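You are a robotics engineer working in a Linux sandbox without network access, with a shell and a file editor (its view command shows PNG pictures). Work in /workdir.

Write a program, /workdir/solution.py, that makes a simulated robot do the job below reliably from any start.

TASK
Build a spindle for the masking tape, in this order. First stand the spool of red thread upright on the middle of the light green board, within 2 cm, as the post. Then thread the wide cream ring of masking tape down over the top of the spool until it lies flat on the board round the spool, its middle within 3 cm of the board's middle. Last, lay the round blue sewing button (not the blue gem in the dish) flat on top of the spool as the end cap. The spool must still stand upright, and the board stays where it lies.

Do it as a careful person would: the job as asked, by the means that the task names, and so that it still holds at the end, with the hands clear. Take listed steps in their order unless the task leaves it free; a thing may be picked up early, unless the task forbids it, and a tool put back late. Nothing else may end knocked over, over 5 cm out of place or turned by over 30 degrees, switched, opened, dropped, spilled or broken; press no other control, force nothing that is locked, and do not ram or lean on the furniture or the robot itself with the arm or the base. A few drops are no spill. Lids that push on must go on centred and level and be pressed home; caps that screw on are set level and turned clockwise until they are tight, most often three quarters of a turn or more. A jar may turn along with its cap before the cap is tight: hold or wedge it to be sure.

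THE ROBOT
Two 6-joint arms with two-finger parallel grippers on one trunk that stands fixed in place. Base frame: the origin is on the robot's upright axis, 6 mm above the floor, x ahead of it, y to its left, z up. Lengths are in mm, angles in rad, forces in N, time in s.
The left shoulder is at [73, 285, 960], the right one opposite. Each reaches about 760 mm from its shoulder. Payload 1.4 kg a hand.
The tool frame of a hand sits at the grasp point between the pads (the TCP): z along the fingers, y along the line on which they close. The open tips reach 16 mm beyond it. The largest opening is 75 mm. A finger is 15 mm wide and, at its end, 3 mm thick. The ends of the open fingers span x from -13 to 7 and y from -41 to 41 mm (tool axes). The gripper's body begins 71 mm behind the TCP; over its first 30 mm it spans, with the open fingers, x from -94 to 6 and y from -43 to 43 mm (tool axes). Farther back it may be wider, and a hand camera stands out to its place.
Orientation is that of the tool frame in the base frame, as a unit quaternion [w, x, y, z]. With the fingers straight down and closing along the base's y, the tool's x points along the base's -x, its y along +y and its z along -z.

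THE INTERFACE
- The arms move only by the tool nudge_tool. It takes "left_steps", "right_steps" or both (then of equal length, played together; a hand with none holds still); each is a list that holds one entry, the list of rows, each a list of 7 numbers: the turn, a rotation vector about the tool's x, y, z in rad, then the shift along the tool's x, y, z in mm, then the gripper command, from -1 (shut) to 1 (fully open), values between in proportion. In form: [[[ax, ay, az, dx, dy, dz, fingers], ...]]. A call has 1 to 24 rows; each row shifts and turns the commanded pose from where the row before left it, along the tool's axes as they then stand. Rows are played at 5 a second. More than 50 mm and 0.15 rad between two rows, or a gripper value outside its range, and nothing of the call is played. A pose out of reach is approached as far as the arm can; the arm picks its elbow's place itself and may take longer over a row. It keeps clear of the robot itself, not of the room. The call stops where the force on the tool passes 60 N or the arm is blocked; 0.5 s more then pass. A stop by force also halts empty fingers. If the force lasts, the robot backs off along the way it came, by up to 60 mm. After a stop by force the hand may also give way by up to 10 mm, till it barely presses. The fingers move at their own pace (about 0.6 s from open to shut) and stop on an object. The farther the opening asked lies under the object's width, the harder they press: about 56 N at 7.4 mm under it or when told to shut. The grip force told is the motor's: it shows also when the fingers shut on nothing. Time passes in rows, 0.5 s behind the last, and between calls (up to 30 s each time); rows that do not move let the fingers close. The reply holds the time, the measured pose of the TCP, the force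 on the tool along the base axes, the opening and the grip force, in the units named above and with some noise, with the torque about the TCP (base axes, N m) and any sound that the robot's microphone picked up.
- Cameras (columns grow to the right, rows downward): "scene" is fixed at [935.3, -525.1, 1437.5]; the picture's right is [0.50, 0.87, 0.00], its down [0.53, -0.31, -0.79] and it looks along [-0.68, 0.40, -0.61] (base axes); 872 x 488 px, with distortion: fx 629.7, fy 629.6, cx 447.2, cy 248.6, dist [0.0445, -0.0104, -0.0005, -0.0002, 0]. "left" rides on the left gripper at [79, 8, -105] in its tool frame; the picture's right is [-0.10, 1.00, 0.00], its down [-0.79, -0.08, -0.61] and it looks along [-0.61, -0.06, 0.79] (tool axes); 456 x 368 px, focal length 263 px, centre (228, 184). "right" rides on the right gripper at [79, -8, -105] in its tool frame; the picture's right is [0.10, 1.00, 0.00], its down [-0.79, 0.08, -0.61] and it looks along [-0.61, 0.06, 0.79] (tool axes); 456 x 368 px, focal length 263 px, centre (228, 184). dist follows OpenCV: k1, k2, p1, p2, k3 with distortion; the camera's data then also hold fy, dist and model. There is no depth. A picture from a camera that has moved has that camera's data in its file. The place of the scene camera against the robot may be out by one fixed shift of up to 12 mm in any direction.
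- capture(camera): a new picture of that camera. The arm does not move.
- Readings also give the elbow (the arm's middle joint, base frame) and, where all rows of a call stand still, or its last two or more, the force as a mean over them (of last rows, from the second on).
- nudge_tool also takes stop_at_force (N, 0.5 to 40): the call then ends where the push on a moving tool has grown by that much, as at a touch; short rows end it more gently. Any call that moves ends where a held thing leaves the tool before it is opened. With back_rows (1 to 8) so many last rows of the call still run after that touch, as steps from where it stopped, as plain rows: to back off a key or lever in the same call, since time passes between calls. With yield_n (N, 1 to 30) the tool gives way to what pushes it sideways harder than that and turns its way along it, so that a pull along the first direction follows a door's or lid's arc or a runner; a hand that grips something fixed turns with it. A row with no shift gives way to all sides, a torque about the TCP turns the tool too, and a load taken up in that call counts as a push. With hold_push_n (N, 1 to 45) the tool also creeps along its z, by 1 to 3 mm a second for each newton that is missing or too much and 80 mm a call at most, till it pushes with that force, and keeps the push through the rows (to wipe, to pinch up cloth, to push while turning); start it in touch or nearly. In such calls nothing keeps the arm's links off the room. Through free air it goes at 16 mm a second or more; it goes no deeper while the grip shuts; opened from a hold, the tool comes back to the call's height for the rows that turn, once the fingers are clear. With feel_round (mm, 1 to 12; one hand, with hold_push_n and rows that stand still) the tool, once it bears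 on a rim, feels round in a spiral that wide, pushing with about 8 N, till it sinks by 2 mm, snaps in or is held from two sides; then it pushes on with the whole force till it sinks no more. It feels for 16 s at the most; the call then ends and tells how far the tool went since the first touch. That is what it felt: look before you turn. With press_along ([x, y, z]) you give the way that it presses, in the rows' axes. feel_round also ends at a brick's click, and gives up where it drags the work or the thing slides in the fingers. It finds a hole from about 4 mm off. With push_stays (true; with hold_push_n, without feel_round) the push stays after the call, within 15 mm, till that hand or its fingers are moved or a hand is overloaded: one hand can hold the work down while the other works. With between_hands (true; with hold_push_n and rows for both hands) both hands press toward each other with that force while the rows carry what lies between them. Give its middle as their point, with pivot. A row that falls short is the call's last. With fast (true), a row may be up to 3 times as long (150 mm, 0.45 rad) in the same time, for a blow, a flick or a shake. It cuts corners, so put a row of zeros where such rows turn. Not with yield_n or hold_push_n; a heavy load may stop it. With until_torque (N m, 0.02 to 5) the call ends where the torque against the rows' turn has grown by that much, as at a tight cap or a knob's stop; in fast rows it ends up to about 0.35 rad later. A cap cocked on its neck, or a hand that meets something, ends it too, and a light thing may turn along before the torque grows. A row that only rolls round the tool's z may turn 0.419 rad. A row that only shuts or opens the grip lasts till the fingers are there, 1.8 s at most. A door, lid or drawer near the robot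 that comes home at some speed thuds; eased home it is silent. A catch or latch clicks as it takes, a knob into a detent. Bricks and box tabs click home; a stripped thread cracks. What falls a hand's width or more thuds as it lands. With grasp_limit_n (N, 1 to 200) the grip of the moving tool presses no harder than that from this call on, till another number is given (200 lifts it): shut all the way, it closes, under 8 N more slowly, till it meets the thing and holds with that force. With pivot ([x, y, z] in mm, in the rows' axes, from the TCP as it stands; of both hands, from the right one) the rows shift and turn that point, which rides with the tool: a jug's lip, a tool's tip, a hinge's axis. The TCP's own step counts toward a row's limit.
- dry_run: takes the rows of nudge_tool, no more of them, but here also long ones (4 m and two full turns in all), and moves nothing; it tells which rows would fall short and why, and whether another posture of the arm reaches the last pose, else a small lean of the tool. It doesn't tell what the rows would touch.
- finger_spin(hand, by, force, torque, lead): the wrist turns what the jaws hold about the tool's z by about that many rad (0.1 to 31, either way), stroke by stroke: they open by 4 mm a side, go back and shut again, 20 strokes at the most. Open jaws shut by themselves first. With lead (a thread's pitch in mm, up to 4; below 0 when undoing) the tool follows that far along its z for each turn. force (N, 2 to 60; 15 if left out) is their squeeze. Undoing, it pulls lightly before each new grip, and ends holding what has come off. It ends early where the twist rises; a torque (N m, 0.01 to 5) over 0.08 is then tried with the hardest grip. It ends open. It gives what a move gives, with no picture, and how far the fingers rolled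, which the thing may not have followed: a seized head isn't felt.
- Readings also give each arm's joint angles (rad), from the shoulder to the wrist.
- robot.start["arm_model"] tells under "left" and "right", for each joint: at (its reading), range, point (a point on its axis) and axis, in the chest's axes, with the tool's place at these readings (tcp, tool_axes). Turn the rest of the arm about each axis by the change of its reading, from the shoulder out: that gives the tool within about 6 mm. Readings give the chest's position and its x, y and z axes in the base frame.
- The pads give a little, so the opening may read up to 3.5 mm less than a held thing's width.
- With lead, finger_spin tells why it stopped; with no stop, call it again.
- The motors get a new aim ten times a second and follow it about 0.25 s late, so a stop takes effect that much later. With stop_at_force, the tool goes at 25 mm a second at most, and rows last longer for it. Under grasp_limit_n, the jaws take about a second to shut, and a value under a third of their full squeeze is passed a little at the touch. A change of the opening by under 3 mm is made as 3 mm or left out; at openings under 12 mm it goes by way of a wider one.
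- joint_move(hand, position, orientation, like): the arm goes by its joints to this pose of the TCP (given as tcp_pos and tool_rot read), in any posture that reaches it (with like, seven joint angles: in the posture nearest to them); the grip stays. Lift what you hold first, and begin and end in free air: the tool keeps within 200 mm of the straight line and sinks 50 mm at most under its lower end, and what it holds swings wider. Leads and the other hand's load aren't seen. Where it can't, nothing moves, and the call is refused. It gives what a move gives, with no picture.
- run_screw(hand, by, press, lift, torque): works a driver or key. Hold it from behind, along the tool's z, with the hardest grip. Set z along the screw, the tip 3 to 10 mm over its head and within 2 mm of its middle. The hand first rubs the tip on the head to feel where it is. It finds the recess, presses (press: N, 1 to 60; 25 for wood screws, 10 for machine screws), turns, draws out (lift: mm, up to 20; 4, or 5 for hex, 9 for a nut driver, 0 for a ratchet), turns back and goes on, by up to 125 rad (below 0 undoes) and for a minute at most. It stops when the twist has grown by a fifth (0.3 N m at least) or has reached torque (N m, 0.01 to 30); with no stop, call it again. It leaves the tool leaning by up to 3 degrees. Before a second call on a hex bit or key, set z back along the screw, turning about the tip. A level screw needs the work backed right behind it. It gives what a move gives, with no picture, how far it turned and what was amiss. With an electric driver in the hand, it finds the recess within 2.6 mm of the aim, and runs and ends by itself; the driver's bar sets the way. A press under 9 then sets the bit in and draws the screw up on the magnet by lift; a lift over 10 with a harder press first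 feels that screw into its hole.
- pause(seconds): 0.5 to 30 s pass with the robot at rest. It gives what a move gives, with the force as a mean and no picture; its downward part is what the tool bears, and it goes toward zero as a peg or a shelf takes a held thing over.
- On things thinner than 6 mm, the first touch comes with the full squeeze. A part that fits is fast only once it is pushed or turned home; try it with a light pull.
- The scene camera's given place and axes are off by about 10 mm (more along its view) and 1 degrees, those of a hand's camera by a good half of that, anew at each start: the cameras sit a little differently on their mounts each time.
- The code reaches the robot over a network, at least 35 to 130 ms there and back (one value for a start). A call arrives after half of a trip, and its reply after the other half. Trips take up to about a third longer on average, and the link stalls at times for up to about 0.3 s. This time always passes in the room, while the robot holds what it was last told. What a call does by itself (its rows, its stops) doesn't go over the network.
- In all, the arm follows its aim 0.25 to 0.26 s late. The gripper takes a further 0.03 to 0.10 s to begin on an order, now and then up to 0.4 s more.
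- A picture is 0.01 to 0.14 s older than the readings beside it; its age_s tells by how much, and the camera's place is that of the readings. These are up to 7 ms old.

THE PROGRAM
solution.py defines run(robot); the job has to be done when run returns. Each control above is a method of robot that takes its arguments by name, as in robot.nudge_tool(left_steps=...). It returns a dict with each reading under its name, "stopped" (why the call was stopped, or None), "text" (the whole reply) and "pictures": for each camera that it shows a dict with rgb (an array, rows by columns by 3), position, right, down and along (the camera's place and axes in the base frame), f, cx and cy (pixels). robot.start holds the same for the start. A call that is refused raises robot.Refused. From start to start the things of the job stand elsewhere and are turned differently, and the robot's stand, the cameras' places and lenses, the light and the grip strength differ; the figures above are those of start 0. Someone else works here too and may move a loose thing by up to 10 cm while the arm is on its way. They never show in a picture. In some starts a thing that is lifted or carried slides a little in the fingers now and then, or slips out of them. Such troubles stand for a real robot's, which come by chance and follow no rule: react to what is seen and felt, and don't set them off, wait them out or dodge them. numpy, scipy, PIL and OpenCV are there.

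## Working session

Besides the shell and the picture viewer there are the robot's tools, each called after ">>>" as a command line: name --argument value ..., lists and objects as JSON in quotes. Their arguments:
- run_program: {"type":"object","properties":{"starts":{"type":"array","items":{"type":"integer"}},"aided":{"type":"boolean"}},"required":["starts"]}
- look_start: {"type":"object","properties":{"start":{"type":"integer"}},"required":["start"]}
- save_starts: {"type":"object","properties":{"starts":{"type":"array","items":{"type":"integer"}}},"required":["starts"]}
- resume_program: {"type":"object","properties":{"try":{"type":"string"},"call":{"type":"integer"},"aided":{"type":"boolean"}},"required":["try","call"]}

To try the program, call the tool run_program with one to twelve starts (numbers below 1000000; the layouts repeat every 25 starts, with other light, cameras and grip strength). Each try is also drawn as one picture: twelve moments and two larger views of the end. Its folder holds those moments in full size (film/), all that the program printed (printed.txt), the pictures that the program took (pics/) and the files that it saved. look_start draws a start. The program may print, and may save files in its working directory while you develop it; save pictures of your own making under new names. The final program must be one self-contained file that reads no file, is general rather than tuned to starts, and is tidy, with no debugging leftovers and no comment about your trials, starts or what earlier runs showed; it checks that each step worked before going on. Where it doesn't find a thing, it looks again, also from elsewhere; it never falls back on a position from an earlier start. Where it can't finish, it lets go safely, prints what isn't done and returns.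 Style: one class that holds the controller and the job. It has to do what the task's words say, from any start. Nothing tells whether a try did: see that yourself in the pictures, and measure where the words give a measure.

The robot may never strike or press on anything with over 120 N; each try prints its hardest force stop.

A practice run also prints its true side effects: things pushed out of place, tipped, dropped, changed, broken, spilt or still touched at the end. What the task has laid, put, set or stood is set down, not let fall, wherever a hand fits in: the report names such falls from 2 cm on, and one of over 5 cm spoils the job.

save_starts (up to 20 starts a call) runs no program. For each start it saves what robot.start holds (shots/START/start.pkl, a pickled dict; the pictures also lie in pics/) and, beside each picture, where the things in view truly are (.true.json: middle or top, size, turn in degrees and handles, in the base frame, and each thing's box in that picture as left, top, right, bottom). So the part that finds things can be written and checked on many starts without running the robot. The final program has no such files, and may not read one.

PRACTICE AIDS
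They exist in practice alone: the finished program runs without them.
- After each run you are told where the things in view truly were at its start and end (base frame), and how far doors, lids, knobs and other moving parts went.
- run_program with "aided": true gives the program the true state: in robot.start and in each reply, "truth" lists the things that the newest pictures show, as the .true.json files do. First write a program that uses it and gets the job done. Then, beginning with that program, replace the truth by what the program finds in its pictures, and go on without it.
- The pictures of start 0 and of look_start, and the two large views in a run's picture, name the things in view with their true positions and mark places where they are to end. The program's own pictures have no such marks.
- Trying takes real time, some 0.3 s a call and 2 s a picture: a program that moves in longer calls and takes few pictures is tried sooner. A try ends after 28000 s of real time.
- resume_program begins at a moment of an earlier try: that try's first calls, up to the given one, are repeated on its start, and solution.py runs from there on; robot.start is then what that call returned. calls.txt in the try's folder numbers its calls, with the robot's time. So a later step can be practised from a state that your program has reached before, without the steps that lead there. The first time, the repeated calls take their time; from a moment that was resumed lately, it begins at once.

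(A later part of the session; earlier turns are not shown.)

```bash
cd /workdir && cat dev/part_vision.py dev/part_find.py; cat dev/debug.py dev/hack7.py dev/build.sh
```

```text
    # ------------------------------------------------------------------ pictures

    def look(self, arm=None):
        """A view from an arm's camera, or from the scene camera."""
        camera = arm.name if arm else "scene"
        picture = self.robot.capture(camera=camera)["pictures"][camera]
        rgb = np.asarray(picture["rgb"], np.float32)
        focal, centre = picture["f"], np.array([picture["cx"], picture["cy"]]) - 0.5
        if "dist" in picture:
            given, wanted = (np.array([[focal, 0, centre[0]], [0, fy, centre[1]], [0, 0, 1]])
                             for fy in (picture["fy"], focal))
            rgb = cv2.undistort(rgb, given, np.array(picture["dist"], float), None, wanted)
        view = SimpleNamespace(arm=arm, camera=camera, focal=focal, centre=centre)
        if arm:
            view.joints = self.joints(arm)
            view.eye, view.rot = self.lens_pose(arm, view.joints, arm.errors)
        else:
            view.eye = np.array(picture["position"], float)
            view.rot = self.square([picture[k] for k in ("right", "down", "along")])
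        view.rgb = cv2.GaussianBlur(rgb, (0, 0), 0.6)
        smooth = cv2.GaussianBlur(rgb, (0, 0), 0.9) + 4
        view.grey = self.commonest_grey(smooth)
        white = self.white.get(camera, view.grey)
        view.like = self.colour_classes(smooth * (white.mean() / white))
        return view

    @staticmethod
    def tints(rgb):
        """How warm and how green colours are, whatever their brightness."""
        red, green, blue = np.moveaxis(np.log(rgb), -1, 0)
        return red - blue, green - (red + blue) / 2

    def commonest_grey(self, rgb):
        pixels = rgb[::3, ::3].reshape(-1, 3)
        warm, green = self.tints(pixels)
        weight = pixels.mean(1) ** 2 * (pixels.max(1) < 254)
        count, warms, greens = np.histogram2d(warm, green, (60, 30), [[-0.3, 0.3], [-0.15, 0.15]], weights=weight)
        i, j = np.unravel_index(ndimage.gaussian_filter(count, 1.2).argmax(), count.shape)
        weight *= (abs(warm - warms[i] - 0.005) < 0.035) & (abs(green - greens[j] - 0.005) < 0.025)
        return (weight @ pixels + 1) / (weight.sum() + 1)

    def colour_classes(self, rgb):
        """For each kind of thing, and for the black robot, how well each pixel's colour suits it (0 to 1)."""
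        red, green, blue = np.moveaxis(rgb, -1, 0)
        warm, greenness = self.tints(rgb)
        top = rgb.max(2)
        light = top / np.percentile(top[::4, ::4], 88)
        colourful = top - rgb.min(2)
        return {
            "board": ramp(greenness, 0.12, 0.24) * ramp(abs(warm), 0.55, 0.35) * ramp(light, 0.25, 0.4),
            "spool": ramp(np.log(red / np.maximum(green, blue)), 0.4, 0.7) * ramp(red - green, 15, 35),
            "button": ramp(-warm, 0.12, 0.3) * ramp(np.log(blue / green), 0.08, 0.2) * ramp(blue - red, 10, 28),
            "tape": (ramp(warm, 0.06, 0.13) * ramp(warm, 0.63, 0.5) * ramp(light, 0.22, 0.35)
                     * ramp(greenness, -0.11, -0.05) * ramp(greenness - 0.4 * warm, 0.24, 0.16)),
            "robot": ramp(light, 0.36, 0.24) * ramp(colourful, 30, 18)}

    @staticmethod
    def project(view, points):
        local = (points - view.eye) @ view.rot
        return view.focal * local[..., :2] / np.maximum(local[..., 2:], 1.0) + view.centre

    @staticmethod
    def cast(view, pixels, height):
        """Where the rays through pixels meet a level plane."""
        flat = (np.asarray(pixels, float) - view.centre) / view.focal
        rays = np.concatenate([flat, np.ones_like(flat[..., :1])], -1) @ view.rot.T
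        return view.eye + rays * (height - view.eye[2]) / np.minimum(rays[..., 2:], -1e-3)

    @staticmethod
    def sample(image, pixels):
        pixels = pixels.astype(np.float32)
        return cv2.remap(image, pixels[..., 0], pixels[..., 1], cv2.INTER_LINEAR, borderMode=cv2.BORDER_REPLICATE)

    @staticmethod
    def in_frame(view, pixels, margin=4):
        return np.all((pixels > margin) & (pixels < np.array(view.rgb.shape[1::-1]) - 1 - margin), -1)

    # ------------------------------------------------------------------ outlines

    @staticmethod
    def shape(kind, eye):
        """Points whose hull is a thing's coloured part, and points whose hull is cut out of it.

        All in the thing's frame, as seen from eye.
        """
        height = HEIGHT[kind]
        if kind == "board":
            corners = np.c_[BOARD_HALF * [[1, 1], [-1, 1], [-1, -1], [1, -1]], np.full(4, height)]
            return np.vstack(np.linspace(corners, np.roll(corners, 1, 0), 12)), None
        if kind == "button":
            return np.r_[circles(RADIUS[kind], 1.0, height - 1.0), circles(RADIUS[kind] - 0.8, 0, height)], None
        if kind == "tape":
            hole_shows = eye[2] - height > 0.1 * np.linalg.norm(eye)
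            return circles(RADIUS[kind], 0, height), circles(HOLE_RADIUS, height) if hole_shows else None
        thread = circles(THREAD_RADIUS, THREAD_START, height - THREAD_START)
        if THREAD_START < eye[2] < height - THREAD_START:
            return thread, None
        near_end = np.r_[circles(RADIUS[kind], 0, FLANGE), circles(THREAD_RADIUS, THREAD_START)]
        return thread, near_end if eye[2] < height / 2 else near_end * [1, 1, -1] + height * UP

    def rim(self, view, points, position, rot):
        """Evenly spread points along the hull of points in the picture, their normals, and the hull."""
        pixels = self.project(view, position + points @ rot.T)
        order = cv2.convexHull(pixels.astype(np.float32), returnPoints=False).ravel()
        ring = np.r_[order, order[0]]
        edges = np.diff(pixels[ring], axis=0)
        lengths = np.linalg.norm(edges, axis=1) + 1e-9
        ends = np.cumsum(lengths)
        count = int(np.clip(ends[-1] / 1.5, 24, 240))
        spots = (np.arange(count) + 0.5) * ends[-1] / count
        k = np.searchsorted(ends, spots)
        share = ((ends[k] - spots) / lengths[k])[:, None]
        normals = np.c_[edges[k, 1], -edges[k, 0]] / lengths[k, None]
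        return share * points[ring[k]] + (1 - share) * points[ring[k + 1]], normals, pixels[order].astype(np.float32)

    def outline(self, view, kind, position, rot):
        """Points on the outline of a thing's coloured part (its own frame) and their outward pixel normals."""
        solid, cut = self.shape(kind, rot.T @ (view.eye - position))
        solid = solid[(position + solid @ rot.T - view.eye) @ view.rot[:, 2] > 40]
        if len(solid) < 8:
            return solid, None
        points, normals, hull = self.rim(view, solid, position, rot)
        if cut is None:
            return points, normals
        cut_points, cut_normals, cut_hull = self.rim(view, cut, position, rot)

        def depth_in(polygon, some):
            return np.array([cv2.pointPolygonTest(polygon, (float(u), float(v)), True)
                             for u, v in self.project(view, position + some @ rot.T)])

        outer, inner = depth_in(cut_hull, points) < -1, depth_in(hull, cut_points) > 0
        return np.r_[points[outer], cut_points[inner]], np.r_[normals[outer], -cut_normals[inner]]

    def edges(self, view, kind, pixels, normals, span):
        """Along each normal: the distance to the edge of the thing's colour, and whether there is one."""
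        def profile(image, start, steps):
            return self.sample(image, pixels[:, None] + (start[:, None] + steps)[..., None] * normals[:, None])

        steps = np.arange(-span - 3, span + 3.1, 0.5)
        like = profile(view.like[kind], np.zeros(len(pixels)), steps)
        drop = ndimage.correlate1d(like, np.r_[np.ones(5), np.zeros(3), -np.ones(5)] / 5, mode="nearest")[:, 6:-6]
        best = np.argmax(drop * (1 - 0.35 * abs(steps[6:-6]) / span), 1)
        distance, found = steps[6:-6][best], drop[np.arange(len(best)), best] > 0.35
        for _ in range(2):
            colours = profile(view.rgb, distance, np.arange(-2.5, 2.6, 0.5))
            contrast = colours[:, :2].mean(1) - colours[:, -2:].mean(1)
            inside = np.einsum("nkc,nc->nk", colours - colours[:, -2:].mean(1)[:, None], contrast)
            inside = np.clip(inside / (np.sum(contrast ** 2, 1)[:, None] + 1), 0, 1)
            distance = distance + 0.5 * inside.sum(1) - 2.75
        found &= profile(view.like["robot"], distance, np.array([3.0, 4.5, 6.0])).min(1) < 0.5
        return distance, found & self.in_frame(view, pixels + distance[:, None] * normals)

    def fit(self, view, kind, position, rot, spread, span=8, axes=LEVEL):
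        """Fits a thing's outline to a view.

        spread says how far the thing may be shifted along axes and turned about them from the given pose.
        The result's score is the share of its unhidden outline that lies on edges of the right colour.
        """
        prior = np.diag(1 / np.maximum(np.r_[spread, EDGE_BLEED], 1e-6) ** 2)
        change, information = np.zeros(7), prior

        def pose():
            return position + axes @ change[:3], turn(axes @ change[3:6]) @ rot

        for reach in (span, span, span / 2, span / 4, 2, 2, 2):
            reach = max(2, round(reach))
            points, normals = self.outline(view, kind, *pose())
            if len(points) < 8:
                return None
            pixels = self.project(view, pose()[0] + points @ pose()[1].T)
            distance, found = self.edges(view, kind, pixels, normals, reach)
            if found.sum() < 8:
                return None
            targets = (pixels + distance[:, None] * normals)[found]
            for _ in range(3):
                levers = points[found] @ pose()[1].T
                local = (pose()[0] + levers - view.eye) @ view.rot
                miss = np.sum((targets - self.project(view, pose()[0] + levers)) * normals[found], 1) - change[6]
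                slope = np.c_[normals[found], -np.sum(normals[found] * local[:, :2], 1) / local[:, 2]]
                slope = (slope * view.focal / local[:, 2:]) @ view.rot.T
                jacobian = np.c_[slope @ axes, np.cross(levers, slope) @ axes, np.ones(len(miss))]
                weight = 200 / max(len(miss), 40) / (1 + (4 * miss / reach) ** 2)
                information = prior + jacobian.T @ (weight[:, None] * jacobian)
                change = change + np.linalg.solve(information, jacobian.T @ (weight * miss) - prior @ change)
        hidden = self.sample(view.like["robot"], pixels[:, None] + np.c_[[-3.0, 3.0]] * normals[:, None]).max(1) > 0.5
        slack = max(1.1, 0.75 * view.focal / np.linalg.norm(pose()[0] - view.eye))
        hits = found & (abs(distance - np.clip(change[6], -0.8, 0.8)) < slack)
        shown = hits | (self.in_frame(view, pixels) & ~hidden)
        return SimpleNamespace(position=pose()[0], rot=pose()[1], covariance=np.linalg.inv(information)[:6, :6],
                               score=hits.sum() / max(shown.sum(), 1), share=hits.mean())

    def relief(self, view, place):
        """How uneven the button at a place looks where its front has a groove."""
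        pixels = self.project(view, place + np.array([circles(radius, 3.0) for radius in (5, 6, 7, 8)]))
        shades = ndimage.uniform_filter1d(np.log(self.sample(view.rgb, pixels).sum(2) + 10), 5, mode="wrap")
        return abs(np.diff(shades, 2, axis=0)).mean()

    def fingertips(self, view):
        """The pixels of the two open fingertips and their places in the tool frame, or None."""
        arm = view.arm
        width = self.width(arm)
        tips = TIP + np.outer([-1, 1], [0, width / 2 + 1.5, 0])
        tcp, rot = self.tool(arm)
        grey = view.rgb.max(2)
        pixels = []
        for tip in tips:
            guess, behind = self.project(view, tcp + np.array([tip, tip + [-4, 0, -12]]) @ rot.T)
            ahead = (guess - behind) / np.linalg.norm(guess - behind)
            across, along = np.meshgrid(np.arange(-36, 36, 0.25), np.arange(-45, 36, 0.25))
            grid = guess + along[..., None] * ahead + across[..., None] * [-ahead[1], ahead[0]]
            patch = self.sample(grey, grid)
            finger, ground = np.percentile(patch[:20], 10), np.median(patch[-120:])
            labels = ndimage.label(patch < (finger + ground) / 2)[0]
            body = labels == np.bincount(labels[0], weights=labels[0] > 0).argmax()
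            end = along[body].max()
            cap = body & (along > end - 2.5)
            if ground < 2 * finger or end > 33 or np.ptp(across[cap]) > 12:
                return None
            pixels.append(grid[cap].mean(0) + (end - along[cap].mean()) * ahead)
        return np.array(pixels), tips

    # ------------------------------------------------------------------ finding things

    def nearby(self, place):
        return any(np.linalg.norm(place - arm.points[0]) < FARTHEST for arm in self.arms)

    def find_board(self, view):
        """The board in a view that shows most of it.

        Its known size tells how far off it is. By that, a smaller green thing seems out of reach or under the table.
        """
        labels, count = ndimage.label(ndimage.binary_opening(view.like["board"] > 0.5))
        sizes = ndimage.sum(labels > 0, labels, range(1, count + 1))
        for label in np.argsort(-sizes)[:4]:
            if sizes[label] < 400:
                break
            patch = self.cast(view, np.argwhere(labels == label + 1)[:, ::-1], view.eye[2] - 500)
            middle, sides, angle = cv2.minAreaRect(patch[:, :2].astype(np.float32))
            scale = min(2 * BOARD_HALF / sorted(np.add(sides, 1), reverse=True))
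            position = view.eye + scale * (np.r_[middle, patch[0, 2]] - view.eye) - HEIGHT["board"] * UP
            rot = turn(UP * np.radians(angle if sides[0] > sides[1] else angle + 90))
            board = self.fit(view, "board", position, rot, np.array([50, 50, 50, 0.03, 0.03, 0.2]), span=16)
            if board and board.share > 0.72 and self.nearby(board.position) and board.position[2] > self.table - 60:
                return board
        return None

    def match_board(self, view):
        """The known board in a view that shows a part of it, from a camera whose pose is only roughly known."""
        board, step = self.things["board"], 5.0
        x, y = np.mgrid[-350:350:step, -350:350:step]
        places = board.position + np.dstack([x, y, 0 * x]) @ board.rot.T
        pixels = self.project(view, places)
        plan = self.sample(view.like["board"] - 0.3 * (1 - view.like["robot"]), pixels) * self.in_frame(view, pixels)
        match = ndimage.uniform_filter(plan, (2 * BOARD_HALF / step).astype(int), mode="constant")
        place = places.reshape(-1, 3)[np.argmax(match - np.hypot(x, y) / 5000)]
        seen = self.fit(view, "board", place, board.rot, np.repeat([40, 0.1], 3), span=48)
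        return seen if seen and seen.score > 0.7 and seen.share > 0.3 else None

    def guesses(self, view, kind, height):
        """The likeliest places on a level for a round thing, by the patches of its colour."""
        ring = kind == "tape"
        x, y = WORKSPACE
        pixels = self.project(view, np.dstack([x, y, np.full_like(x, height + HEIGHT[kind] / (1 if ring else 2))]))
        plan = self.sample(view.like[kind], pixels) * self.in_frame(view, pixels, 0)
        radius = (x[0, 1] - x[0, 0]) * np.hypot(*np.mgrid[-36:37, -36:37])
        inside = (radius < RADIUS[kind]) & (radius >= ring * HOLE_RADIUS)
        around = (abs(radius - RADIUS[kind] - 25) < 8) | (radius < ring * (HOLE_RADIUS - 4))
        match = cv2.filter2D(plan, -1, inside / inside.sum() - around / around.sum())
        match = cv2.GaussianBlur(match, (0, 0), 1.5)
        peaks = (match == ndimage.maximum_filter(match, 15)) & (match > 0.03)
        return [np.array([x[peaks][i], y[peaks][i], height]) for i in np.argsort(-match[peaks])[:5]]

    def solve_errors(self, arm, sightings, tips, board):
        """The arm's errors that best explain where its camera saw the board and the fingertips, and the misfit."""
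        slack = np.diag(np.repeat([3.0, 0.008], 3) ** 2)      # what the model of the arm leaves unexplained
        weights = [np.linalg.cholesky(np.linalg.inv(seen.covariance + slack)).T for _, seen in sightings]

        def misses(scaled):
            errors, rows = scaled * ERROR_SPREAD, [scaled]
            for (view, seen), weight in zip(sightings, weights):
                eye, rot = self.lens_pose(arm, view.joints, errors)
                change = rot @ view.rot.T
                rows.append(weight @ np.r_[eye + change @ (seen.position - view.eye) - board.position,
                                           turn_vector(change @ seen.rot @ board.rot.T)])
            mount = SimpleNamespace(eye=arm.lens + errors[12:15], rot=turn(errors[15:18]) @ arm.sight,
                                    focal=view.focal, centre=view.centre)
            if tips:
                pixels, points = (np.median(each, 0) for each in zip(*tips))
                rows.append((self.project(mount, points) - pixels).ravel() / 0.25)
            return np.concatenate(rows)

        result = least_squares(misses, arm.errors / ERROR_SPREAD, method="lm")
        return result.x * ERROR_SPREAD, 2 * result.cost / len(sightings)



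# ======== development wrapper
import pickle as _pk, functools as _ft, time as _time
_LOG=open('trace.txt','w'); _CALLS=open('moves.txt','w'); _D=[0]; _N=[0]; _TR=[None]; _VIEWS=[]
_NAME={'spool':'thread spool','board':'small green backdrop board','tape':'masking tape','button':'button'}
def _fmt(v):
    if isinstance(v,SimpleNamespace):
        if hasattr(v,'axes'): return v.name
        if hasattr(v,'focal'): return 'view%s'%getattr(v,'n','')
        return '<%s tilt %.1f%s>'%(_fmt(v.position),np.degrees(np.arccos(min(1,v.rot[2,2]))),' s%.2f/%.2f'%(v.score,v.share) if hasattr(v,'score') else '')
    if isinstance(v,np.ndarray):
        if v.shape==(3,3): return 'R(p%.1f)'%np.degrees(np.arccos(min(1,abs(v[2,2]))))
        return '['+' '.join('%.1f'%x if abs(v).max()>3 else '%.3f'%x for x in v.ravel()[:18])+']'
    if isinstance(v,(tuple,list)): return '('+', '.join(_fmt(x) for x in v[:6])+')'
    if isinstance(v,float): return '%.2f'%v
    if isinstance(v,dict): return '{}'
    return str(v)
def _say(*a): print('  '*_D[0]+' '.join(map(str,a)),file=_LOG,flush=True)
class _Robot:
    def __init__(s,r): s.r=r; s.start=r.start; s.Refused=r.Refused; _TR[0]=r.start.get('truth')
    def __getattr__(s,n):
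        def f(**k):
            _N[0]+=1; r=getattr(s.r,n)(**k)
            if r.get('truth') is not None: _TR[0]=r['truth']
            if n=='nudge_tool':
                h='left' if 'left_steps' in k else 'right'
                print(_N[0],'t%.1f'%r['t'],h,len(k[h+'_steps'][0]),'g%.2f'%k[h+'_steps'][0][-1][-1],r[h+'_tcp_pos'],'w',r[h+'_grip_width'],'ff',r[h+'_finger_force'],'F',r[h+'_force'],file=_CALLS,flush=True)
            if r.get('stopped') or 'reach' in r['text'] or 'sound' in r['text']:
                _say('!!',_N[0],r.get('stopped'),[l for l in r['text'].split('\n') if not l.startswith(('left_','right_','chest','t:','truth'))])
            return r
        return f
def _wrap(name):
    f=getattr(Spindle,name)
    @_ft.wraps(f)
    def g(self,*a,**k):
        big=name in _BIG; n0=_N[0]
        head='%s(%s)'%(name,', '.join([_fmt(x) for x in a]+['%s=%s'%(x,_fmt(y)) for x,y in k.items()]))
        if big: _say('#%d t%.0f'%(n0,self.reading['t']),head)
        _D[0]+=1
        try: r=f(self,*a,**k)
        except Exception as e:
            if not hasattr(e,'said'): e.said=1; _say('XX #%d'%_N[0],name,repr(e))
            raise
        finally: _D[0]-=1
        x=''
        if name in('move','settle','travel','go_through'):
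            x='calls %d err %s'%(_N[0]-n0,_fmt(self.tool(a[0])[0]-a[1])) if name!='go_through' else ''
        if name=='lower': x='calls %d at %s F %s lag %s'%(_N[0]-n0,_fmt(self.tool(a[0])[0]),self.reading[a[0].name+'_force'],_fmt(a[0].command-self.joints(a[0])))
        if name=='look':
            r.n=_N[0]; head='look'
            if _TR[0]:
                b=[t for t in self.robot.start['truth'] if t['name']==_NAME['board']][0]
                off=(self.things['board'].position if 'board' in self.things else 0)-(np.array(b['centre'])-[0,0,2]) if not hasattr(self,'_off') else self._off
                if 'board' in self.things: self._off=off
                x=' '.join('%s%s t%s'%(k,_fmt(np.array(t['centre'])+off-UP*HEIGHT[k]/2),t['tilt']) for k in RADIUS for t in _TR[0] if t['name']==_NAME[k])
            _VIEWS.append(dict(n=r.n,arm=r.arm and r.arm.name,eye=r.eye.copy(),joints=r.arm and r.joints,errors=r.arm and r.arm.errors.copy(),rot=r.rot,table=self.table,things=dict(self.things),white=dict(self.white),tool=r.arm and self.tool(r.arm),held=r.arm and r.arm.held and SimpleNamespace(**vars(r.arm.held))))
        if name=='check_held' and a[0].held:
            p,R=self.tool(a[0]); h=a[0].held; x='tool %s world %s w %.1f'%(_fmt(h.position),_fmt(SimpleNamespace(position=p+R@h.position,rot=R@h.rot)),self.reading[a[0].name+'_grip_width'])
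        if name=='solve_errors': head=name; r_='%s misfit %.1f n %d tips %d'%(np.round(np.r_[np.degrees(r[0][:9]),r[0][9:15]],1).tolist(),r[1],len(a[1]),len(a[2]))
        else: r_=_fmt(r)
        if name=='fit':
            _VIEWS[-1].setdefault('fits',[]).append((a[1],r))
            if a[1] in RADIUS and a[4][3]==0 and (not r or r.score>.6 or r.score<.35): return r
            head='fit '+a[1]
        if big and r is None or name=='settle' and _D[0]>3 or name=='let_go': return r
        _say('=' if big else '#%d'%_N[0],name if big else head,'->',r_,x)
        return r
    setattr(Spindle,name,g)
_BIG=('take_stock','survey','work_on','pick','place','calibrate','inspect','search','locate','stand_spool','thread_tape','lay_button','put_aside','free_hands','turn_over')
for _n in _BIG+('plan','look','fit','sight','move','settle','travel','lower','grip','check_held','solve_errors','let_go','true_up','relief'):
    if hasattr(Spindle,_n): _wrap(_n)
def run(robot):
    t0=_time.time()
    try:
        if 'HACK' in globals(): HACK(_Robot(robot))
        else: Spindle(_Robot(robot)).run()
    finally:
        _pk.dump(_VIEWS,open('views.pkl','wb')); print('calls',_N[0],'real %.0f'%(_time.time()-t0))

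def HACK(robot):
    S=Spindle(robot)
    def first(view,button):
        if S.first_relief is None:
            Spindle.check_face(S,view,button)
            if S.first_relief: S.upside_down=True; raise InterruptedError('hack: turn it')
    def turn_over(arm,spare):
        if 'check_face' in vars(S): del S.check_face
        Spindle.turn_over(S,arm,spare)
        print('turned ->',[t['tilt'] for t in _TR[0] if t['name']=='button'])
    S.check_face=first; S.turn_over=turn_over
    S.run()
#!/bin/bash
cd /workdir/dev
cat part_head.py part_vision.py part_find.py part_motion.py part_job.py > ../solution.py
[ "$1" = final ] || cat debug.py $1 >> ../solution.py
python -c "import ast;ast.parse(open('../solution.py').read())"
```

```bash
cd /workdir && mkdir -p dev_ctx8_flip && cp dev/*.py dev_ctx8_flip/ && cp dev_ctx7_noflip/part_*.py dev/ && for p in head vision find motion job; do diff dev_ctx8_flip/part_$p.py dev/part_$p.py | grep '^>' ; done; dev/build.sh && wc -l solution.py
```

```text
> from itertools import islice
> ATTEMPTS = 45
>     def send(self, arm, rows, **options):
>             steps = [[[*map(float, row), float(arm.fingers)] for row in rows[first:first + 24]]]
>                 self.reading = self.robot.nudge_tool(**{arm.name + "_steps": steps}, **options)
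>     def command(self, arm, aims):
>         self.send(arm, rows + [np.zeros(6)])
>         """How far the fingers, the camera and what is held stay above the known things on the table."""
>         points = np.r_[position + np.array(fingers) @ rot.T, [position + rot @ CAMERA - CAMERA_RADIUS * UP]]
>     def make_room_for(self, arm):
>         self.park(next(other for other in self.arms if other is not arm))
>                 pitches = list(islice(serving, 5))
>                     options.append((arm, pitches[len(pitches) // 2], side))
>         return min(options, key=lambda option: option[1], default=None)
>         known = self.things.pop(kind)
>         seen = self.sight(self.look(arm), kind, known.position, 140, touched=straddled and kind == "button")
>         return [place for place in places if not self.neighbours(kind, place, RADIUS[kind] + 5)
>                 and apart(place, self.things[kind].position) > 30 and apart(place, board.position) > 90]
>         A thing goes to a spare place when it is in the way, or when only the other arm reaches its goal.
>         place, aside = self.things[kind].position, kind in self.in_the_way
>             plan = self.plan(kind, place, spare)
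>         self.make_room_for(arm)
>             self.put_aside(arm, spare)
1235 solution.py
```

>>> run_program --starts '[5000,5001,5002,5003,5004,5005,5006,5007,5008,5009,5010,5014]' --aided true

```text
start 5000: the program ran to its end; ended at 145 s after 112 calls; force stops 0; side effects: none; picture: runs/034_start5000/film.png
truly, at the start (base frame, mm): thread spool middle [489.0, -284.0, 795.0], turned -103.0 degrees; small green backdrop board middle [415.0, -32.0, 776.0], turned 91.0 degrees; masking tape middle [388.0, -383.0, 786.0], turned -162.0 degrees; button middle [399.0, 258.0, 776.0], turned -50.0 degrees; spoon middle [635.0, -27.0, 783.0], turned -86.0 degrees
truly, at the end (base frame, mm): thread spool middle [416.0, -31.0, 799.0], turned -65.0 degrees; small green backdrop board middle [415.0, -32.0, 776.0], turned 91.0 degrees; masking tape middle [415.0, -27.0, 790.0], turned -107.0 degrees; button middle [417.0, -32.0, 823.0], turned -85.0 degrees; water bead pouch middle [708.0, -320.0, 780.0]
truly, parts that move: kitchen scale tare button slides from 0 (shut) to 2 (open) mm: -0 at the start, -0 to -0 on the way, -0 at the end
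The spindle is built.
calls 112 real 179

start 5001: the program ran to its end; ended at 848 s after 595 calls; force stops 0; side effects: button tipped; picture: runs/034_start5001/film.png
truly, at the start (base frame, mm): thread spool middle [601.0, -379.0, 798.0], turned -166.0 degrees; small green backdrop board middle [491.0, -23.0, 779.0], turned -93.0 degrees; masking tape middle [435.0, -271.0, 789.0], turned -38.0 degrees; button middle [531.0, 270.0, 778.0], turned -13.0 degrees
truly, at the end (base frame, mm): thread spool middle [498.0, -27.0, 802.0], turned -121.0 degrees; small green backdrop board middle [496.0, -29.0, 779.0], turned -92.0 degrees; masking tape middle [496.0, -23.0, 793.0], turned -15.0 degrees; button middle [500.0, -30.0, 825.0], turned -36.0 degrees; spoon middle [667.0, -67.0, 786.0], turned -87.0 degrees
truly, parts that move: kitchen scale tare button slides from 0 (shut) to 2 (open) mm: -0 at the start, -0 to -0 on the way, -0 at the end; rubber roll turns from 0 (shut) to 360 (open) degrees: 0 at the start, 0 to 0 on the way, 0 at the end
Trying again: the button slipped out of the fingers
Trying again: the button is not where it was
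Trying again: the button is not where it was
Trying again: the button is not where it was
Trying again: the button is not where it was
Trying again: the button is not where it was
Trying again: the button is not where it was
Trying again: the button is not where it was
Trying again: the button is not where it was
Trying again: the button is not where it was
The spindle is built.
calls 595 real 900

start 5002: the program ran to its end; ended at 184 s after 138 calls; force stops 0; side effects: none; picture: runs/034_start5002/film.png
truly, at the start (base frame, mm): thread spool middle [616.0, -294.0, 798.0], turned -37.0 degrees; small green backdrop board middle [474.0, -9.0, 779.0], turned 82.0 degrees; masking tape middle [445.0, -300.0, 789.0], turned 155.0 degrees; button middle [445.0, 248.0, 778.0], turned 151.0 degrees; spoon middle [618.0, -87.0, 785.0], turned -87.0 degrees
truly, at the end (base frame, mm): thread spool middle [478.0, -5.0, 802.0], turned -3.0 degrees; small green backdrop board middle [474.0, -9.0, 779.0], turned 82.0 degrees; masking tape middle [476.0, 0.0, 793.0], turned -158.0 degrees; button middle [478.0, -8.0, 825.0], turned 120.0 degrees; spoon middle [618.0, -87.0, 785.0], turned -87.0 degrees
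truly, parts that move: kitchen scale tare button slides from 0 (shut) to 2 (open) mm: -0 at the start, -0 to -0 on the way, -0 at the end; rubber roll turns from 0 (shut) to 360 (open) degrees: 0 at the start, 0 to 0 on the way, 0 at the end
Trying again: the tape is not where it was
The spindle is built.
calls 138 real 217

start 5003: the program ran to its end; ended at 174 s after 128 calls; force stops 0; side effects: none; picture: runs/034_start5003/film.png
truly, at the start (base frame, mm): thread spool middle [669.0, -220.0, 804.0], turned 30.0 degrees; small green backdrop board middle [582.0, 36.0, 784.0], turned -121.0 degrees; masking tape middle [551.0, -293.0, 795.0], turned 41.0 degrees; button middle [517.0, 297.0, 784.0], turned 70.0 degrees
truly, at the end (base frame, mm): thread spool middle [589.0, 41.0, 808.0], turned 58.0 degrees; small green backdrop board middle [582.0, 36.0, 784.0], turned -121.0 degrees; masking tape middle [589.0, 50.0, 799.0], turned 76.0 degrees; button middle [593.0, 38.0, 831.0], turned 44.0 degrees
truly, parts that move: rubber roll turns from 0 (shut) to 360 (open) degrees: 0 at the start, 0 to 0 on the way, 0 at the end; kitchen scale tare button slides from 0 (shut) to 2 (open) mm: -0 at the start, -0 to -0 on the way, -0 at the end
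The spindle is built.
calls 128 real 202

start 5004: the program ran to its end; ended at 164 s after 122 calls; force stops 0; side effects: none; picture: runs/034_start5004/film.png
truly, at the start (base frame, mm): thread spool middle [705.0, -81.0, 792.0], turned 138.0 degrees; small green backdrop board middle [450.0, 51.0, 773.0], turned 125.0 degrees; masking tape middle [529.0, -316.0, 783.0], turned 89.0 degrees; button middle [384.0, 384.0, 773.0], turned 158.0 degrees; spoon middle [658.0, 70.0, 780.0], turned -76.0 degrees
truly, at the end (base frame, mm): thread spool middle [450.0, 50.0, 796.0], turned 161.0 degrees; small green backdrop board middle [450.0, 51.0, 773.0], turned 125.0 degrees; masking tape middle [449.0, 56.0, 787.0], turned 137.0 degrees; button middle [451.0, 49.0, 820.0], turned 112.0 degrees; soaking bowl middle [705.0, 246.0, 800.0], turned -84.0 degrees
truly, parts that move: phone power key slides from 0 (shut) to 0 (open) mm: -0 at the start, -0 to -0 on the way, -0 at the end; kitchen scale tare button slides from 0 (shut) to 2 (open) mm: -0 at the start, -0 to -0 on the way, -0 at the end
The spindle is built.
calls 122 real 200

start 5005: the program ran to its end; ended at 179 s after 134 calls; force stops 0; side effects: none; picture: runs/034_start5005/film.png
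truly, at the start (base frame, mm): thread spool middle [606.0, -303.0, 801.0], turned 48.0 degrees; small green backdrop board middle [442.0, -9.0, 782.0], turned 105.0 degrees; masking tape middle [441.0, -426.0, 792.0], turned 150.0 degrees; button middle [337.0, 279.0, 782.0], turned -80.0 degrees; orange tape liner middle [723.0, -378.0, 790.0], its own corners [[668.0, -358.0, 790.0], [673.0, -409.0, 790.0], [777.0, -398.0, 790.0], [772.0, -347.0, 790.0]], 100% lying open; clear phone case middle [736.0, -376.0, 785.0], turned -84.0 degrees; spoon middle [662.0, -19.0, 789.0], turned -80.0 degrees; phone middle [736.0, -376.0, 785.0], turned -84.0 degrees; water bead pouch middle [731.0, -263.0, 786.0]
truly, at the end (base frame, mm): thread spool middle [447.0, -6.0, 805.0], turned 85.0 degrees; small green backdrop board middle [442.0, -9.0, 782.0], turned 105.0 degrees; masking tape middle [445.0, -2.0, 796.0], turned -156.0 degrees; button middle [446.0, -8.0, 829.0], turned -115.0 degrees
truly, parts that move: rubber roll turns from 0 (shut) to 360 (open) degrees: 0 at the start, 0 to 0 on the way, 0 at the end; kitchen scale tare button slides from 0 (shut) to 2 (open) mm: -0 at the start, -0 to -0 on the way, -0 at the end
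Trying again: the tape is not where it was
The spindle is built.
calls 134 real 207

start 5006: the program ran to its end; ended at 200 s after 151 calls; force stops 0; side effects: none; picture: runs/034_start5006/film.png
truly, at the start (base frame, mm): thread spool middle [722.0, -231.0, 804.0], turned 46.0 degrees; small green backdrop board middle [597.0, 115.0, 785.0], turned -105.0 degrees; masking tape middle [601.0, -281.0, 795.0], turned -166.0 degrees; button middle [618.0, 353.0, 785.0], turned -150.0 degrees
truly, at the end (base frame, mm): thread spool middle [601.0, 119.0, 808.0], turned 100.0 degrees; small green backdrop board middle [597.0, 115.0, 785.0], turned -105.0 degrees; masking tape middle [608.0, 121.0, 799.0], turned -125.0 degrees; button middle [604.0, 117.0, 832.0], turned -174.0 degrees
truly, parts that move: rubber roll turns from 0 (shut) to 360 (open) degrees: 0 at the start, 0 to 0 on the way, 0 at the end; kitchen scale tare button slides from 0 (shut) to 2 (open) mm: -0 at the start, -0 to -0 on the way, -0 at the end
Trying again: the tape is not where it was
The spindle is built.
calls 151 real 237

start 5007: the program ran to its end; ended at 166 s after 126 calls; force stops 0; side effects: none; picture: runs/034_start5007/film.png
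truly, at the start (base frame, mm): thread spool middle [632.0, -377.0, 806.0], turned -156.0 degrees; small green backdrop board middle [557.0, -24.0, 787.0], turned -96.0 degrees; masking tape middle [503.0, -264.0, 797.0], turned -1.0 degrees; button middle [573.0, 251.0, 787.0], turned -108.0 degrees
truly, at the end (base frame, mm): thread spool middle [562.0, -21.0, 810.0], turned -117.0 degrees; small green backdrop board middle [557.0, -24.0, 787.0], turned -96.0 degrees; masking tape middle [562.0, -14.0, 801.0], turned 25.0 degrees; button middle [563.0, -24.0, 834.0], turned -137.0 degrees
truly, parts that move: rubber roll turns from 0 (shut) to 360 (open) degrees: 0 at the start, 0 to 0 on the way, 0 at the end; kitchen scale tare button slides from 0 (shut) to 2 (open) mm: -0 at the start, -0 to -0 on the way, -0 at the end
The spindle is built.
calls 126 real 190

start 5008: the program ran to its end; ended at 149 s after 113 calls; force stops 0; side effects: none; picture: runs/034_start5008/film.png
truly, at the start (base frame, mm): thread spool middle [619.0, -229.0, 795.0], turned -49.0 degrees; small green backdrop board middle [514.0, -8.0, 776.0], turned 94.0 degrees; masking tape middle [542.0, -402.0, 786.0], turned 58.0 degrees; button middle [403.0, 117.0, 776.0], turned -114.0 degrees
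truly, at the end (base frame, mm): thread spool middle [519.0, -6.0, 799.0], turned -24.0 degrees; small green backdrop board middle [514.0, -8.0, 776.0], turned 94.0 degrees; masking tape middle [517.0, 0.0, 790.0], turned 107.0 degrees; button middle [519.0, -7.0, 823.0], turned -94.0 degrees
truly, parts that move: kitchen scale tare button slides from 0 (shut) to 2 (open) mm: -0 at the start, -0 to -0 on the way, -0 at the end; rubber roll turns from 0 (shut) to 360 (open) degrees: 0 at the start, 0 to 0 on the way, 0 at the end
The spindle is built.
calls 113 real 178

start 5009: the program ran to its end; ended at 176 s after 130 calls; force stops 0; side effects: none; picture: runs/034_start5009/film.png
truly, at the start (base frame, mm): thread spool middle [653.0, -268.0, 803.0], turned 5.0 degrees; small green backdrop board middle [567.0, 23.0, 784.0], turned -107.0 degrees; masking tape middle [517.0, -294.0, 794.0], turned -69.0 degrees; button middle [674.0, 244.0, 783.0], turned 136.0 degrees
truly, at the end (base frame, mm): thread spool middle [574.0, 27.0, 807.0], turned 35.0 degrees; small green backdrop board middle [567.0, 23.0, 784.0], turned -107.0 degrees; masking tape middle [572.0, 32.0, 798.0], turned -34.0 degrees; button middle [575.0, 26.0, 830.0], turned 114.0 degrees
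truly, parts that move: rubber roll turns from 0 (shut) to 360 (open) degrees: 0 at the start, 0 to 0 on the way, 0 at the end; kitchen scale tare button slides from 0 (shut) to 2 (open) mm: -0 at the start, -0 to -0 on the way, -0 at the end
The spindle is built.
calls 130 real 205

start 5010: the program ran to its end; ended at 165 s after 123 calls; force stops 0; side effects: none; picture: runs/034_start5010/film.png
truly, at the start (base frame, mm): thread spool middle [520.0, -152.0, 793.0], turned -61.0 degrees; small green backdrop board middle [460.0, 37.0, 773.0], turned -92.0 degrees; masking tape middle [481.0, -266.0, 784.0], turned 103.0 degrees; button middle [466.0, 239.0, 773.0], turned 18.0 degrees
truly, at the end (base frame, mm): thread spool middle [461.0, 37.0, 797.0], turned -39.0 degrees; small green backdrop board middle [460.0, 37.0, 773.0], turned -92.0 degrees; masking tape middle [461.0, 45.0, 788.0], turned 139.0 degrees; button middle [461.0, 36.0, 820.0], turned -6.0 degrees; soaking bowl middle [696.0, 198.0, 801.0], turned -92.0 degrees
truly, parts that move: kitchen scale tare button slides from 0 (shut) to 2 (open) mm: -0 at the start, -0 to -0 on the way, -0 at the end
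Trying again: the button slipped out of the fingers
The spindle is built.
calls 123 real 192

start 5014: the program ran to its end; ended at 171 s after 133 calls; force stops 0; side effects: none; picture: runs/034_start5014/film.png
truly, at the start (base frame, mm): thread spool middle [717.0, -208.0, 809.0], turned 16.0 degrees; small green backdrop board middle [551.0, 56.0, 790.0], turned 101.0 degrees; masking tape middle [551.0, -229.0, 800.0], turned -108.0 degrees; button middle [496.0, 271.0, 790.0], turned 17.0 degrees
truly, at the end (base frame, mm): thread spool middle [554.0, 60.0, 813.0], turned 45.0 degrees; small green backdrop board middle [551.0, 56.0, 790.0], turned 101.0 degrees; masking tape middle [553.0, 65.0, 804.0], turned -79.0 degrees; button middle [557.0, 60.0, 837.0], turned -5.0 degrees
truly, parts that move: rubber roll turns from 0 (shut) to 360 (open) degrees: 0 at the start, 0 to 0 on the way, 0 at the end; kitchen scale tare button slides from 0 (shut) to 2 (open) mm: -0 at the start, -0 to -0 on the way, -0 at the end
The spindle is built.
calls 133 real 204
```

```bash
cd /workdir && grep -a -n -E "XX|pick\(|work_on|search|inspect|put_aside|lay_button|thread_tape|stand_spool|!!|plan" runs/034_start5001/trace.txt | cut -c1-190 | head -150
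```

```text
9:#1 t0 work_on(spool)
10:  #1 plan(spool, [599.1 -378.7 767.6], [498.3 -30.0 771.5]) -> (right, 0.35, -1.00) 
36:  #14 t20 inspect(right, ())
37:#14 t20 work_on(spool)
38:  #14 plan(spool, [599.1 -378.7 767.6], [498.3 -30.0 771.5]) -> (right, 0.28, -1.00) 
39:  #14 t20 pick(right, spool, 0.28, -1.00)
57:  #25 t37 stand_spool(right)
73:  #36 t53 inspect(right, (spool))
80:#39 t55 work_on(tape)
81:  #39 plan(tape, [438.9 -271.5 769.5], [500.8 -29.2 771.7]) -> (right, 0.24, -1.00) 
82:  #39 t55 pick(right, tape, 0.24, -1.00)
100:  #50 t71 thread_tape(right)
129:  #65 t92 inspect(right, (spool, tape))
137:#68 t94 work_on(button)
138:  #68 plan(button, [540.2 255.6 767.5], [501.2 -28.6 814.7]) -> (left, 0.42, 1.00) 
164:  #81 t112 inspect(left, (spool, tape))
171:#83 t113 work_on(button)
172:  #83 plan(button, [540.2 255.6 767.5], [501.7 -29.0 814.5]) -> (left, 0.38, 1.00) 
173:  #83 t113 pick(left, button, 0.38, 1.00)
193:  #99 t134 lay_button(left)
194:      !! 100 stopped in row 20 (left hand): the held thing left the tool; the commanded pose is now the measured one ["left joints allow a turn about the tool's z of: [2.094, -2.094]", '
195:      XX #100 travel InterruptedError('the button slipped out of the fingers')
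199:  #102 t142 inspect(left, (spool, tape, button))
211:#105 t143 work_on(button)
212:  #105 plan(button, [548.3 8.6 773.7], [501.8 -29.1 814.5]) -> (right, 0.42, 1.00) 
213:#105 t143 work_on(tape)
214:  #105 plan(tape, [498.0 -22.6 772.9], [439.1 -281.8 766.7]) -> (right, 0.24, -1.00) 
216:  #106 t150 pick(right, tape, 0.24, -1.00)
234:  #117 t166 put_aside(right, [439.1 -281.8 766.7])
248:#127 t181 work_on(button)
249:  #127 plan(button, [548.3 8.6 773.7], [535.0 264.2 766.2]) -> (left, 0.42, -1.00) 
252:  #129 t185 pick(left, button, 0.42, -1.00)
256:    XX #132 pick InterruptedError('the button is not where it was')
259:  #132 t190 inspect(left, (spool, button))
282:#139 t198 search(button)
283:  #139 t198 inspect(right, (button))
323:#159 t233 work_on(button)
324:  #159 plan(button, [495.3 -254.1 770.4], [535.0 264.2 766.2]) -> None 
325:  #159 plan(button, [495.3 -254.1 770.4], [447.2 -142.4 771.5]) -> (right, 0.07, -1.00) 
326:#159 t233 work_on(tape)
327:  #159 plan(tape, [439.1 -281.8 766.7], [493.3 -122.8 771.5]) -> (right, 0.07, -1.00) 
328:  #159 t233 pick(right, tape, 0.07, -1.00)
346:  #171 t249 put_aside(right, [493.3 -122.8 771.5])
360:#185 t266 work_on(button)
361:  #185 plan(button, [495.3 -254.1 770.4], [535.0 264.2 766.2]) -> None 
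362:  #185 plan(button, [495.3 -254.1 770.4], [459.5 87.3 771.5]) -> (right, 0.38, -1.00) 
363:  #185 t266 pick(right, button, 0.38, -1.00)
368:    XX #189 pick InterruptedError('the button is not where it was')
374:#190 t272 search(button)
375:  #190 t272 inspect(right, (button))
382:#192 t275 work_on(button)
383:  #192 plan(button, [545.7 -86.9 771.9], [535.0 264.2 766.2]) -> None 
384:  #192 plan(button, [545.7 -86.9 771.9], [459.5 87.3 771.5]) -> (right, 0.35, -1.00) 
385:#192 t275 work_on(tape)
386:  #192 plan(tape, [493.3 -122.8 771.5], [439.1 -281.8 766.7]) -> (right, 0.07, 1.00) 
387:  #192 t275 pick(right, tape, 0.07, 1.00)
405:  #205 t293 put_aside(right, [439.1 -281.8 766.7])
419:#215 t306 work_on(button)
420:  #215 plan(button, [545.7 -86.9 771.9], [535.0 264.2 766.2]) -> (left, 0.63, -1.00) 
423:  #217 t310 pick(left, button, 0.63, -1.00)
427:    XX #220 pick InterruptedError('the button is not where it was')
430:  #220 t316 inspect(left, (spool, button))
453:#227 t324 search(button)
454:  #227 t324 inspect(right, (button))
494:#247 t360 work_on(button)
495:  #247 plan(button, [489.6 -256.1 770.7], [535.0 264.2 766.2]) -> None 
496:  #247 plan(button, [489.6 -256.1 770.7], [447.2 -142.4 771.5]) -> (right, 0.31, -1.00) 
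497:#247 t360 work_on(tape)
498:  #247 plan(tape, [439.1 -281.8 766.7], [493.3 -122.8 771.5]) -> (right, 0.07, -1.00) 
499:  #247 t360 pick(right, tape, 0.07, -1.00)
517:  #258 t376 put_aside(right, [493.3 -122.8 771.5])
531:#268 t388 work_on(button)
532:  #268 plan(button, [489.6 -256.1 770.7], [535.0 264.2 766.2]) -> None 
533:  #268 plan(button, [489.6 -256.1 770.7], [459.5 87.3 771.5]) -> (right, 0.35, -1.00) 
534:  #268 t388 pick(right, button, 0.35, -1.00)
539:    XX #272 pick InterruptedError('the button is not where it was')
545:#273 t395 search(button)
546:  #273 t395 inspect(right, (button))
553:#275 t397 work_on(button)
554:  #275 plan(button, [543.2 -90.0 772.2], [535.0 264.2 766.2]) -> None 
555:  #275 plan(button, [543.2 -90.0 772.2], [459.5 87.3 771.5]) -> (right, 0.35, -1.00) 
556:#275 t397 work_on(tape)
557:  #275 plan(tape, [493.3 -122.8 771.5], [439.1 -281.8 766.7]) -> (right, 0.07, 1.00) 
558:  #275 t397 pick(right, tape, 0.07, 1.00)
576:  #287 t414 put_aside(right, [439.1 -281.8 766.7])
590:#299 t430 work_on(button)
591:  #299 plan(button, [543.2 -90.0 772.2], [535.0 264.2 766.2]) -> (left, 0.63, -1.00) 
594:  #301 t434 pick(left, button, 0.63, -1.00)
598:    XX #304 pick InterruptedError('the button is not where it was')
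601:  #304 t439 inspect(left, (spool, button))
624:#311 t447 search(button)
625:  #311 t447 inspect(right, (button))
665:#331 t483 work_on(button)
666:  #331 plan(button, [487.9 -260.8 771.0], [535.0 264.2 766.2]) -> None 
667:  #331 plan(button, [487.9 -260.8 771.0], [447.2 -142.4 771.5]) -> (right, 0.52, -1.00) 
668:#331 t483 work_on(tape)
669:  #331 plan(tape, [439.1 -281.8 766.7], [493.3 -122.8 771.5]) -> (right, 0.07, -1.00) 
670:  #331 t483 pick(right, tape, 0.07, -1.00)
688:  #342 t498 put_aside(right, [493.3 -122.8 771.5])
702:#352 t511 work_on(button)
703:  #352 plan(button, [487.9 -260.8 771.0], [535.0 264.2 766.2]) -> None 
704:  #352 plan(button, [487.9 -260.8 771.0], [459.5 87.3 771.5]) -> (right, 0.38, -1.00) 
705:  #352 t511 pick(right, button, 0.38, -1.00)
710:    XX #356 pick InterruptedError('the button is not where it was')
716:#357 t518 search(button)
717:  #357 t518 inspect(right, (button))
724:#359 t520 work_on(button)
725:  #359 plan(button, [542.1 -89.9 772.5], [535.0 264.2 766.2]) -> None 
726:  #359 plan(button, [542.1 -89.9 772.5], [459.5 87.3 771.5]) -> (right, 0.38, -1.00) 
727:#359 t520 work_on(tape)
728:  #359 plan(tape, [493.3 -122.8 771.5], [439.1 -281.8 766.7]) -> (right, 0.07, 1.00) 
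729:  #359 t520 pick(right, tape, 0.07, 1.00)
747:  #371 t538 put_aside(right, [439.1 -281.8 766.7])
761:#381 t552 work_on(button)
762:  #381 plan(button, [542.1 -89.9 772.5], [535.0 264.2 766.2]) -> (left, 0.63, -1.00) 
765:  #383 t555 pick(left, button, 0.63, -1.00)
769:    XX #386 pick InterruptedError('the button is not where it was')
772:  #386 t561 inspect(left, (spool, button))
795:#393 t569 search(button)
796:  #393 t569 inspect(right, (button))
836:#413 t605 work_on(button)
837:  #413 plan(button, [482.7 -264.1 771.3], [535.0 264.2 766.2]) -> None 
838:  #413 plan(button, [482.7 -264.1 771.3], [447.2 -142.4 771.5]) -> None 
839:  #413 plan(button, [482.7 -264.1 771.3], [537.0 -147.2 771.5]) -> None 
840:  #413 plan(button, [482.7 -264.1 771.3], [459.5 87.3 771.5]) -> None 
841:  #413 plan(button, [482.7 -264.1 771.3], [549.3 82.4 771.5]) -> None 
842:#413 t605 work_on(tape)
843:  #413 plan(tape, [439.1 -281.8 766.7], [493.3 -122.8 771.5]) -> (right, 0.07, -1.00) 
844:  #413 t605 pick(right, tape, 0.07, -1.00)
862:  #424 t624 put_aside(right, [493.3 -122.8 771.5])
876:#436 t639 work_on(button)
877:  #436 plan(button, [482.7 -264.1 771.3], [535.0 264.2 766.2]) -> None 
878:  #436 plan(button, [482.7 -264.1 771.3], [459.5 87.3 771.5]) -> (right, 0.38, -1.00) 
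879:  #436 t639 pick(right, button, 0.38, -1.00)
884:    XX #440 pick InterruptedError('the button is not where it was')
890:#441 t645 search(button)
891:  #441 t645 inspect(right, (button))
898:#443 t648 work_on(button)
899:  #443 plan(button, [545.6 -98.6 772.9], [535.0 264.2 766.2]) -> None 
900:  #443 plan(button, [545.6 -98.6 772.9], [459.5 87.3 771.5]) -> (right, 0.35, -1.00) 
901:#443 t648 work_on(tape)
902:  #443 plan(tape, [493.3 -122.8 771.5], [439.1 -281.8 766.7]) -> (right, 0.07, 1.00) 
903:  #443 t648 pick(right, tape, 0.07, 1.00)
921:  #458 t668 put_aside(right, [439.1 -281.8 766.7])
935:#468 t682 work_on(button)
936:  #468 plan(button, [545.6 -98.6 772.9], [535.0 264.2 766.2]) -> (left, 0.66, -1.00) 
939:  #470 t686 pick(left, button, 0.66, -1.00)
954:    XX #483 pick InterruptedError('the button is not where it was')
958:  #485 t706 inspect(left, (spool, button))
969:#488 t708 work_on(button)
```

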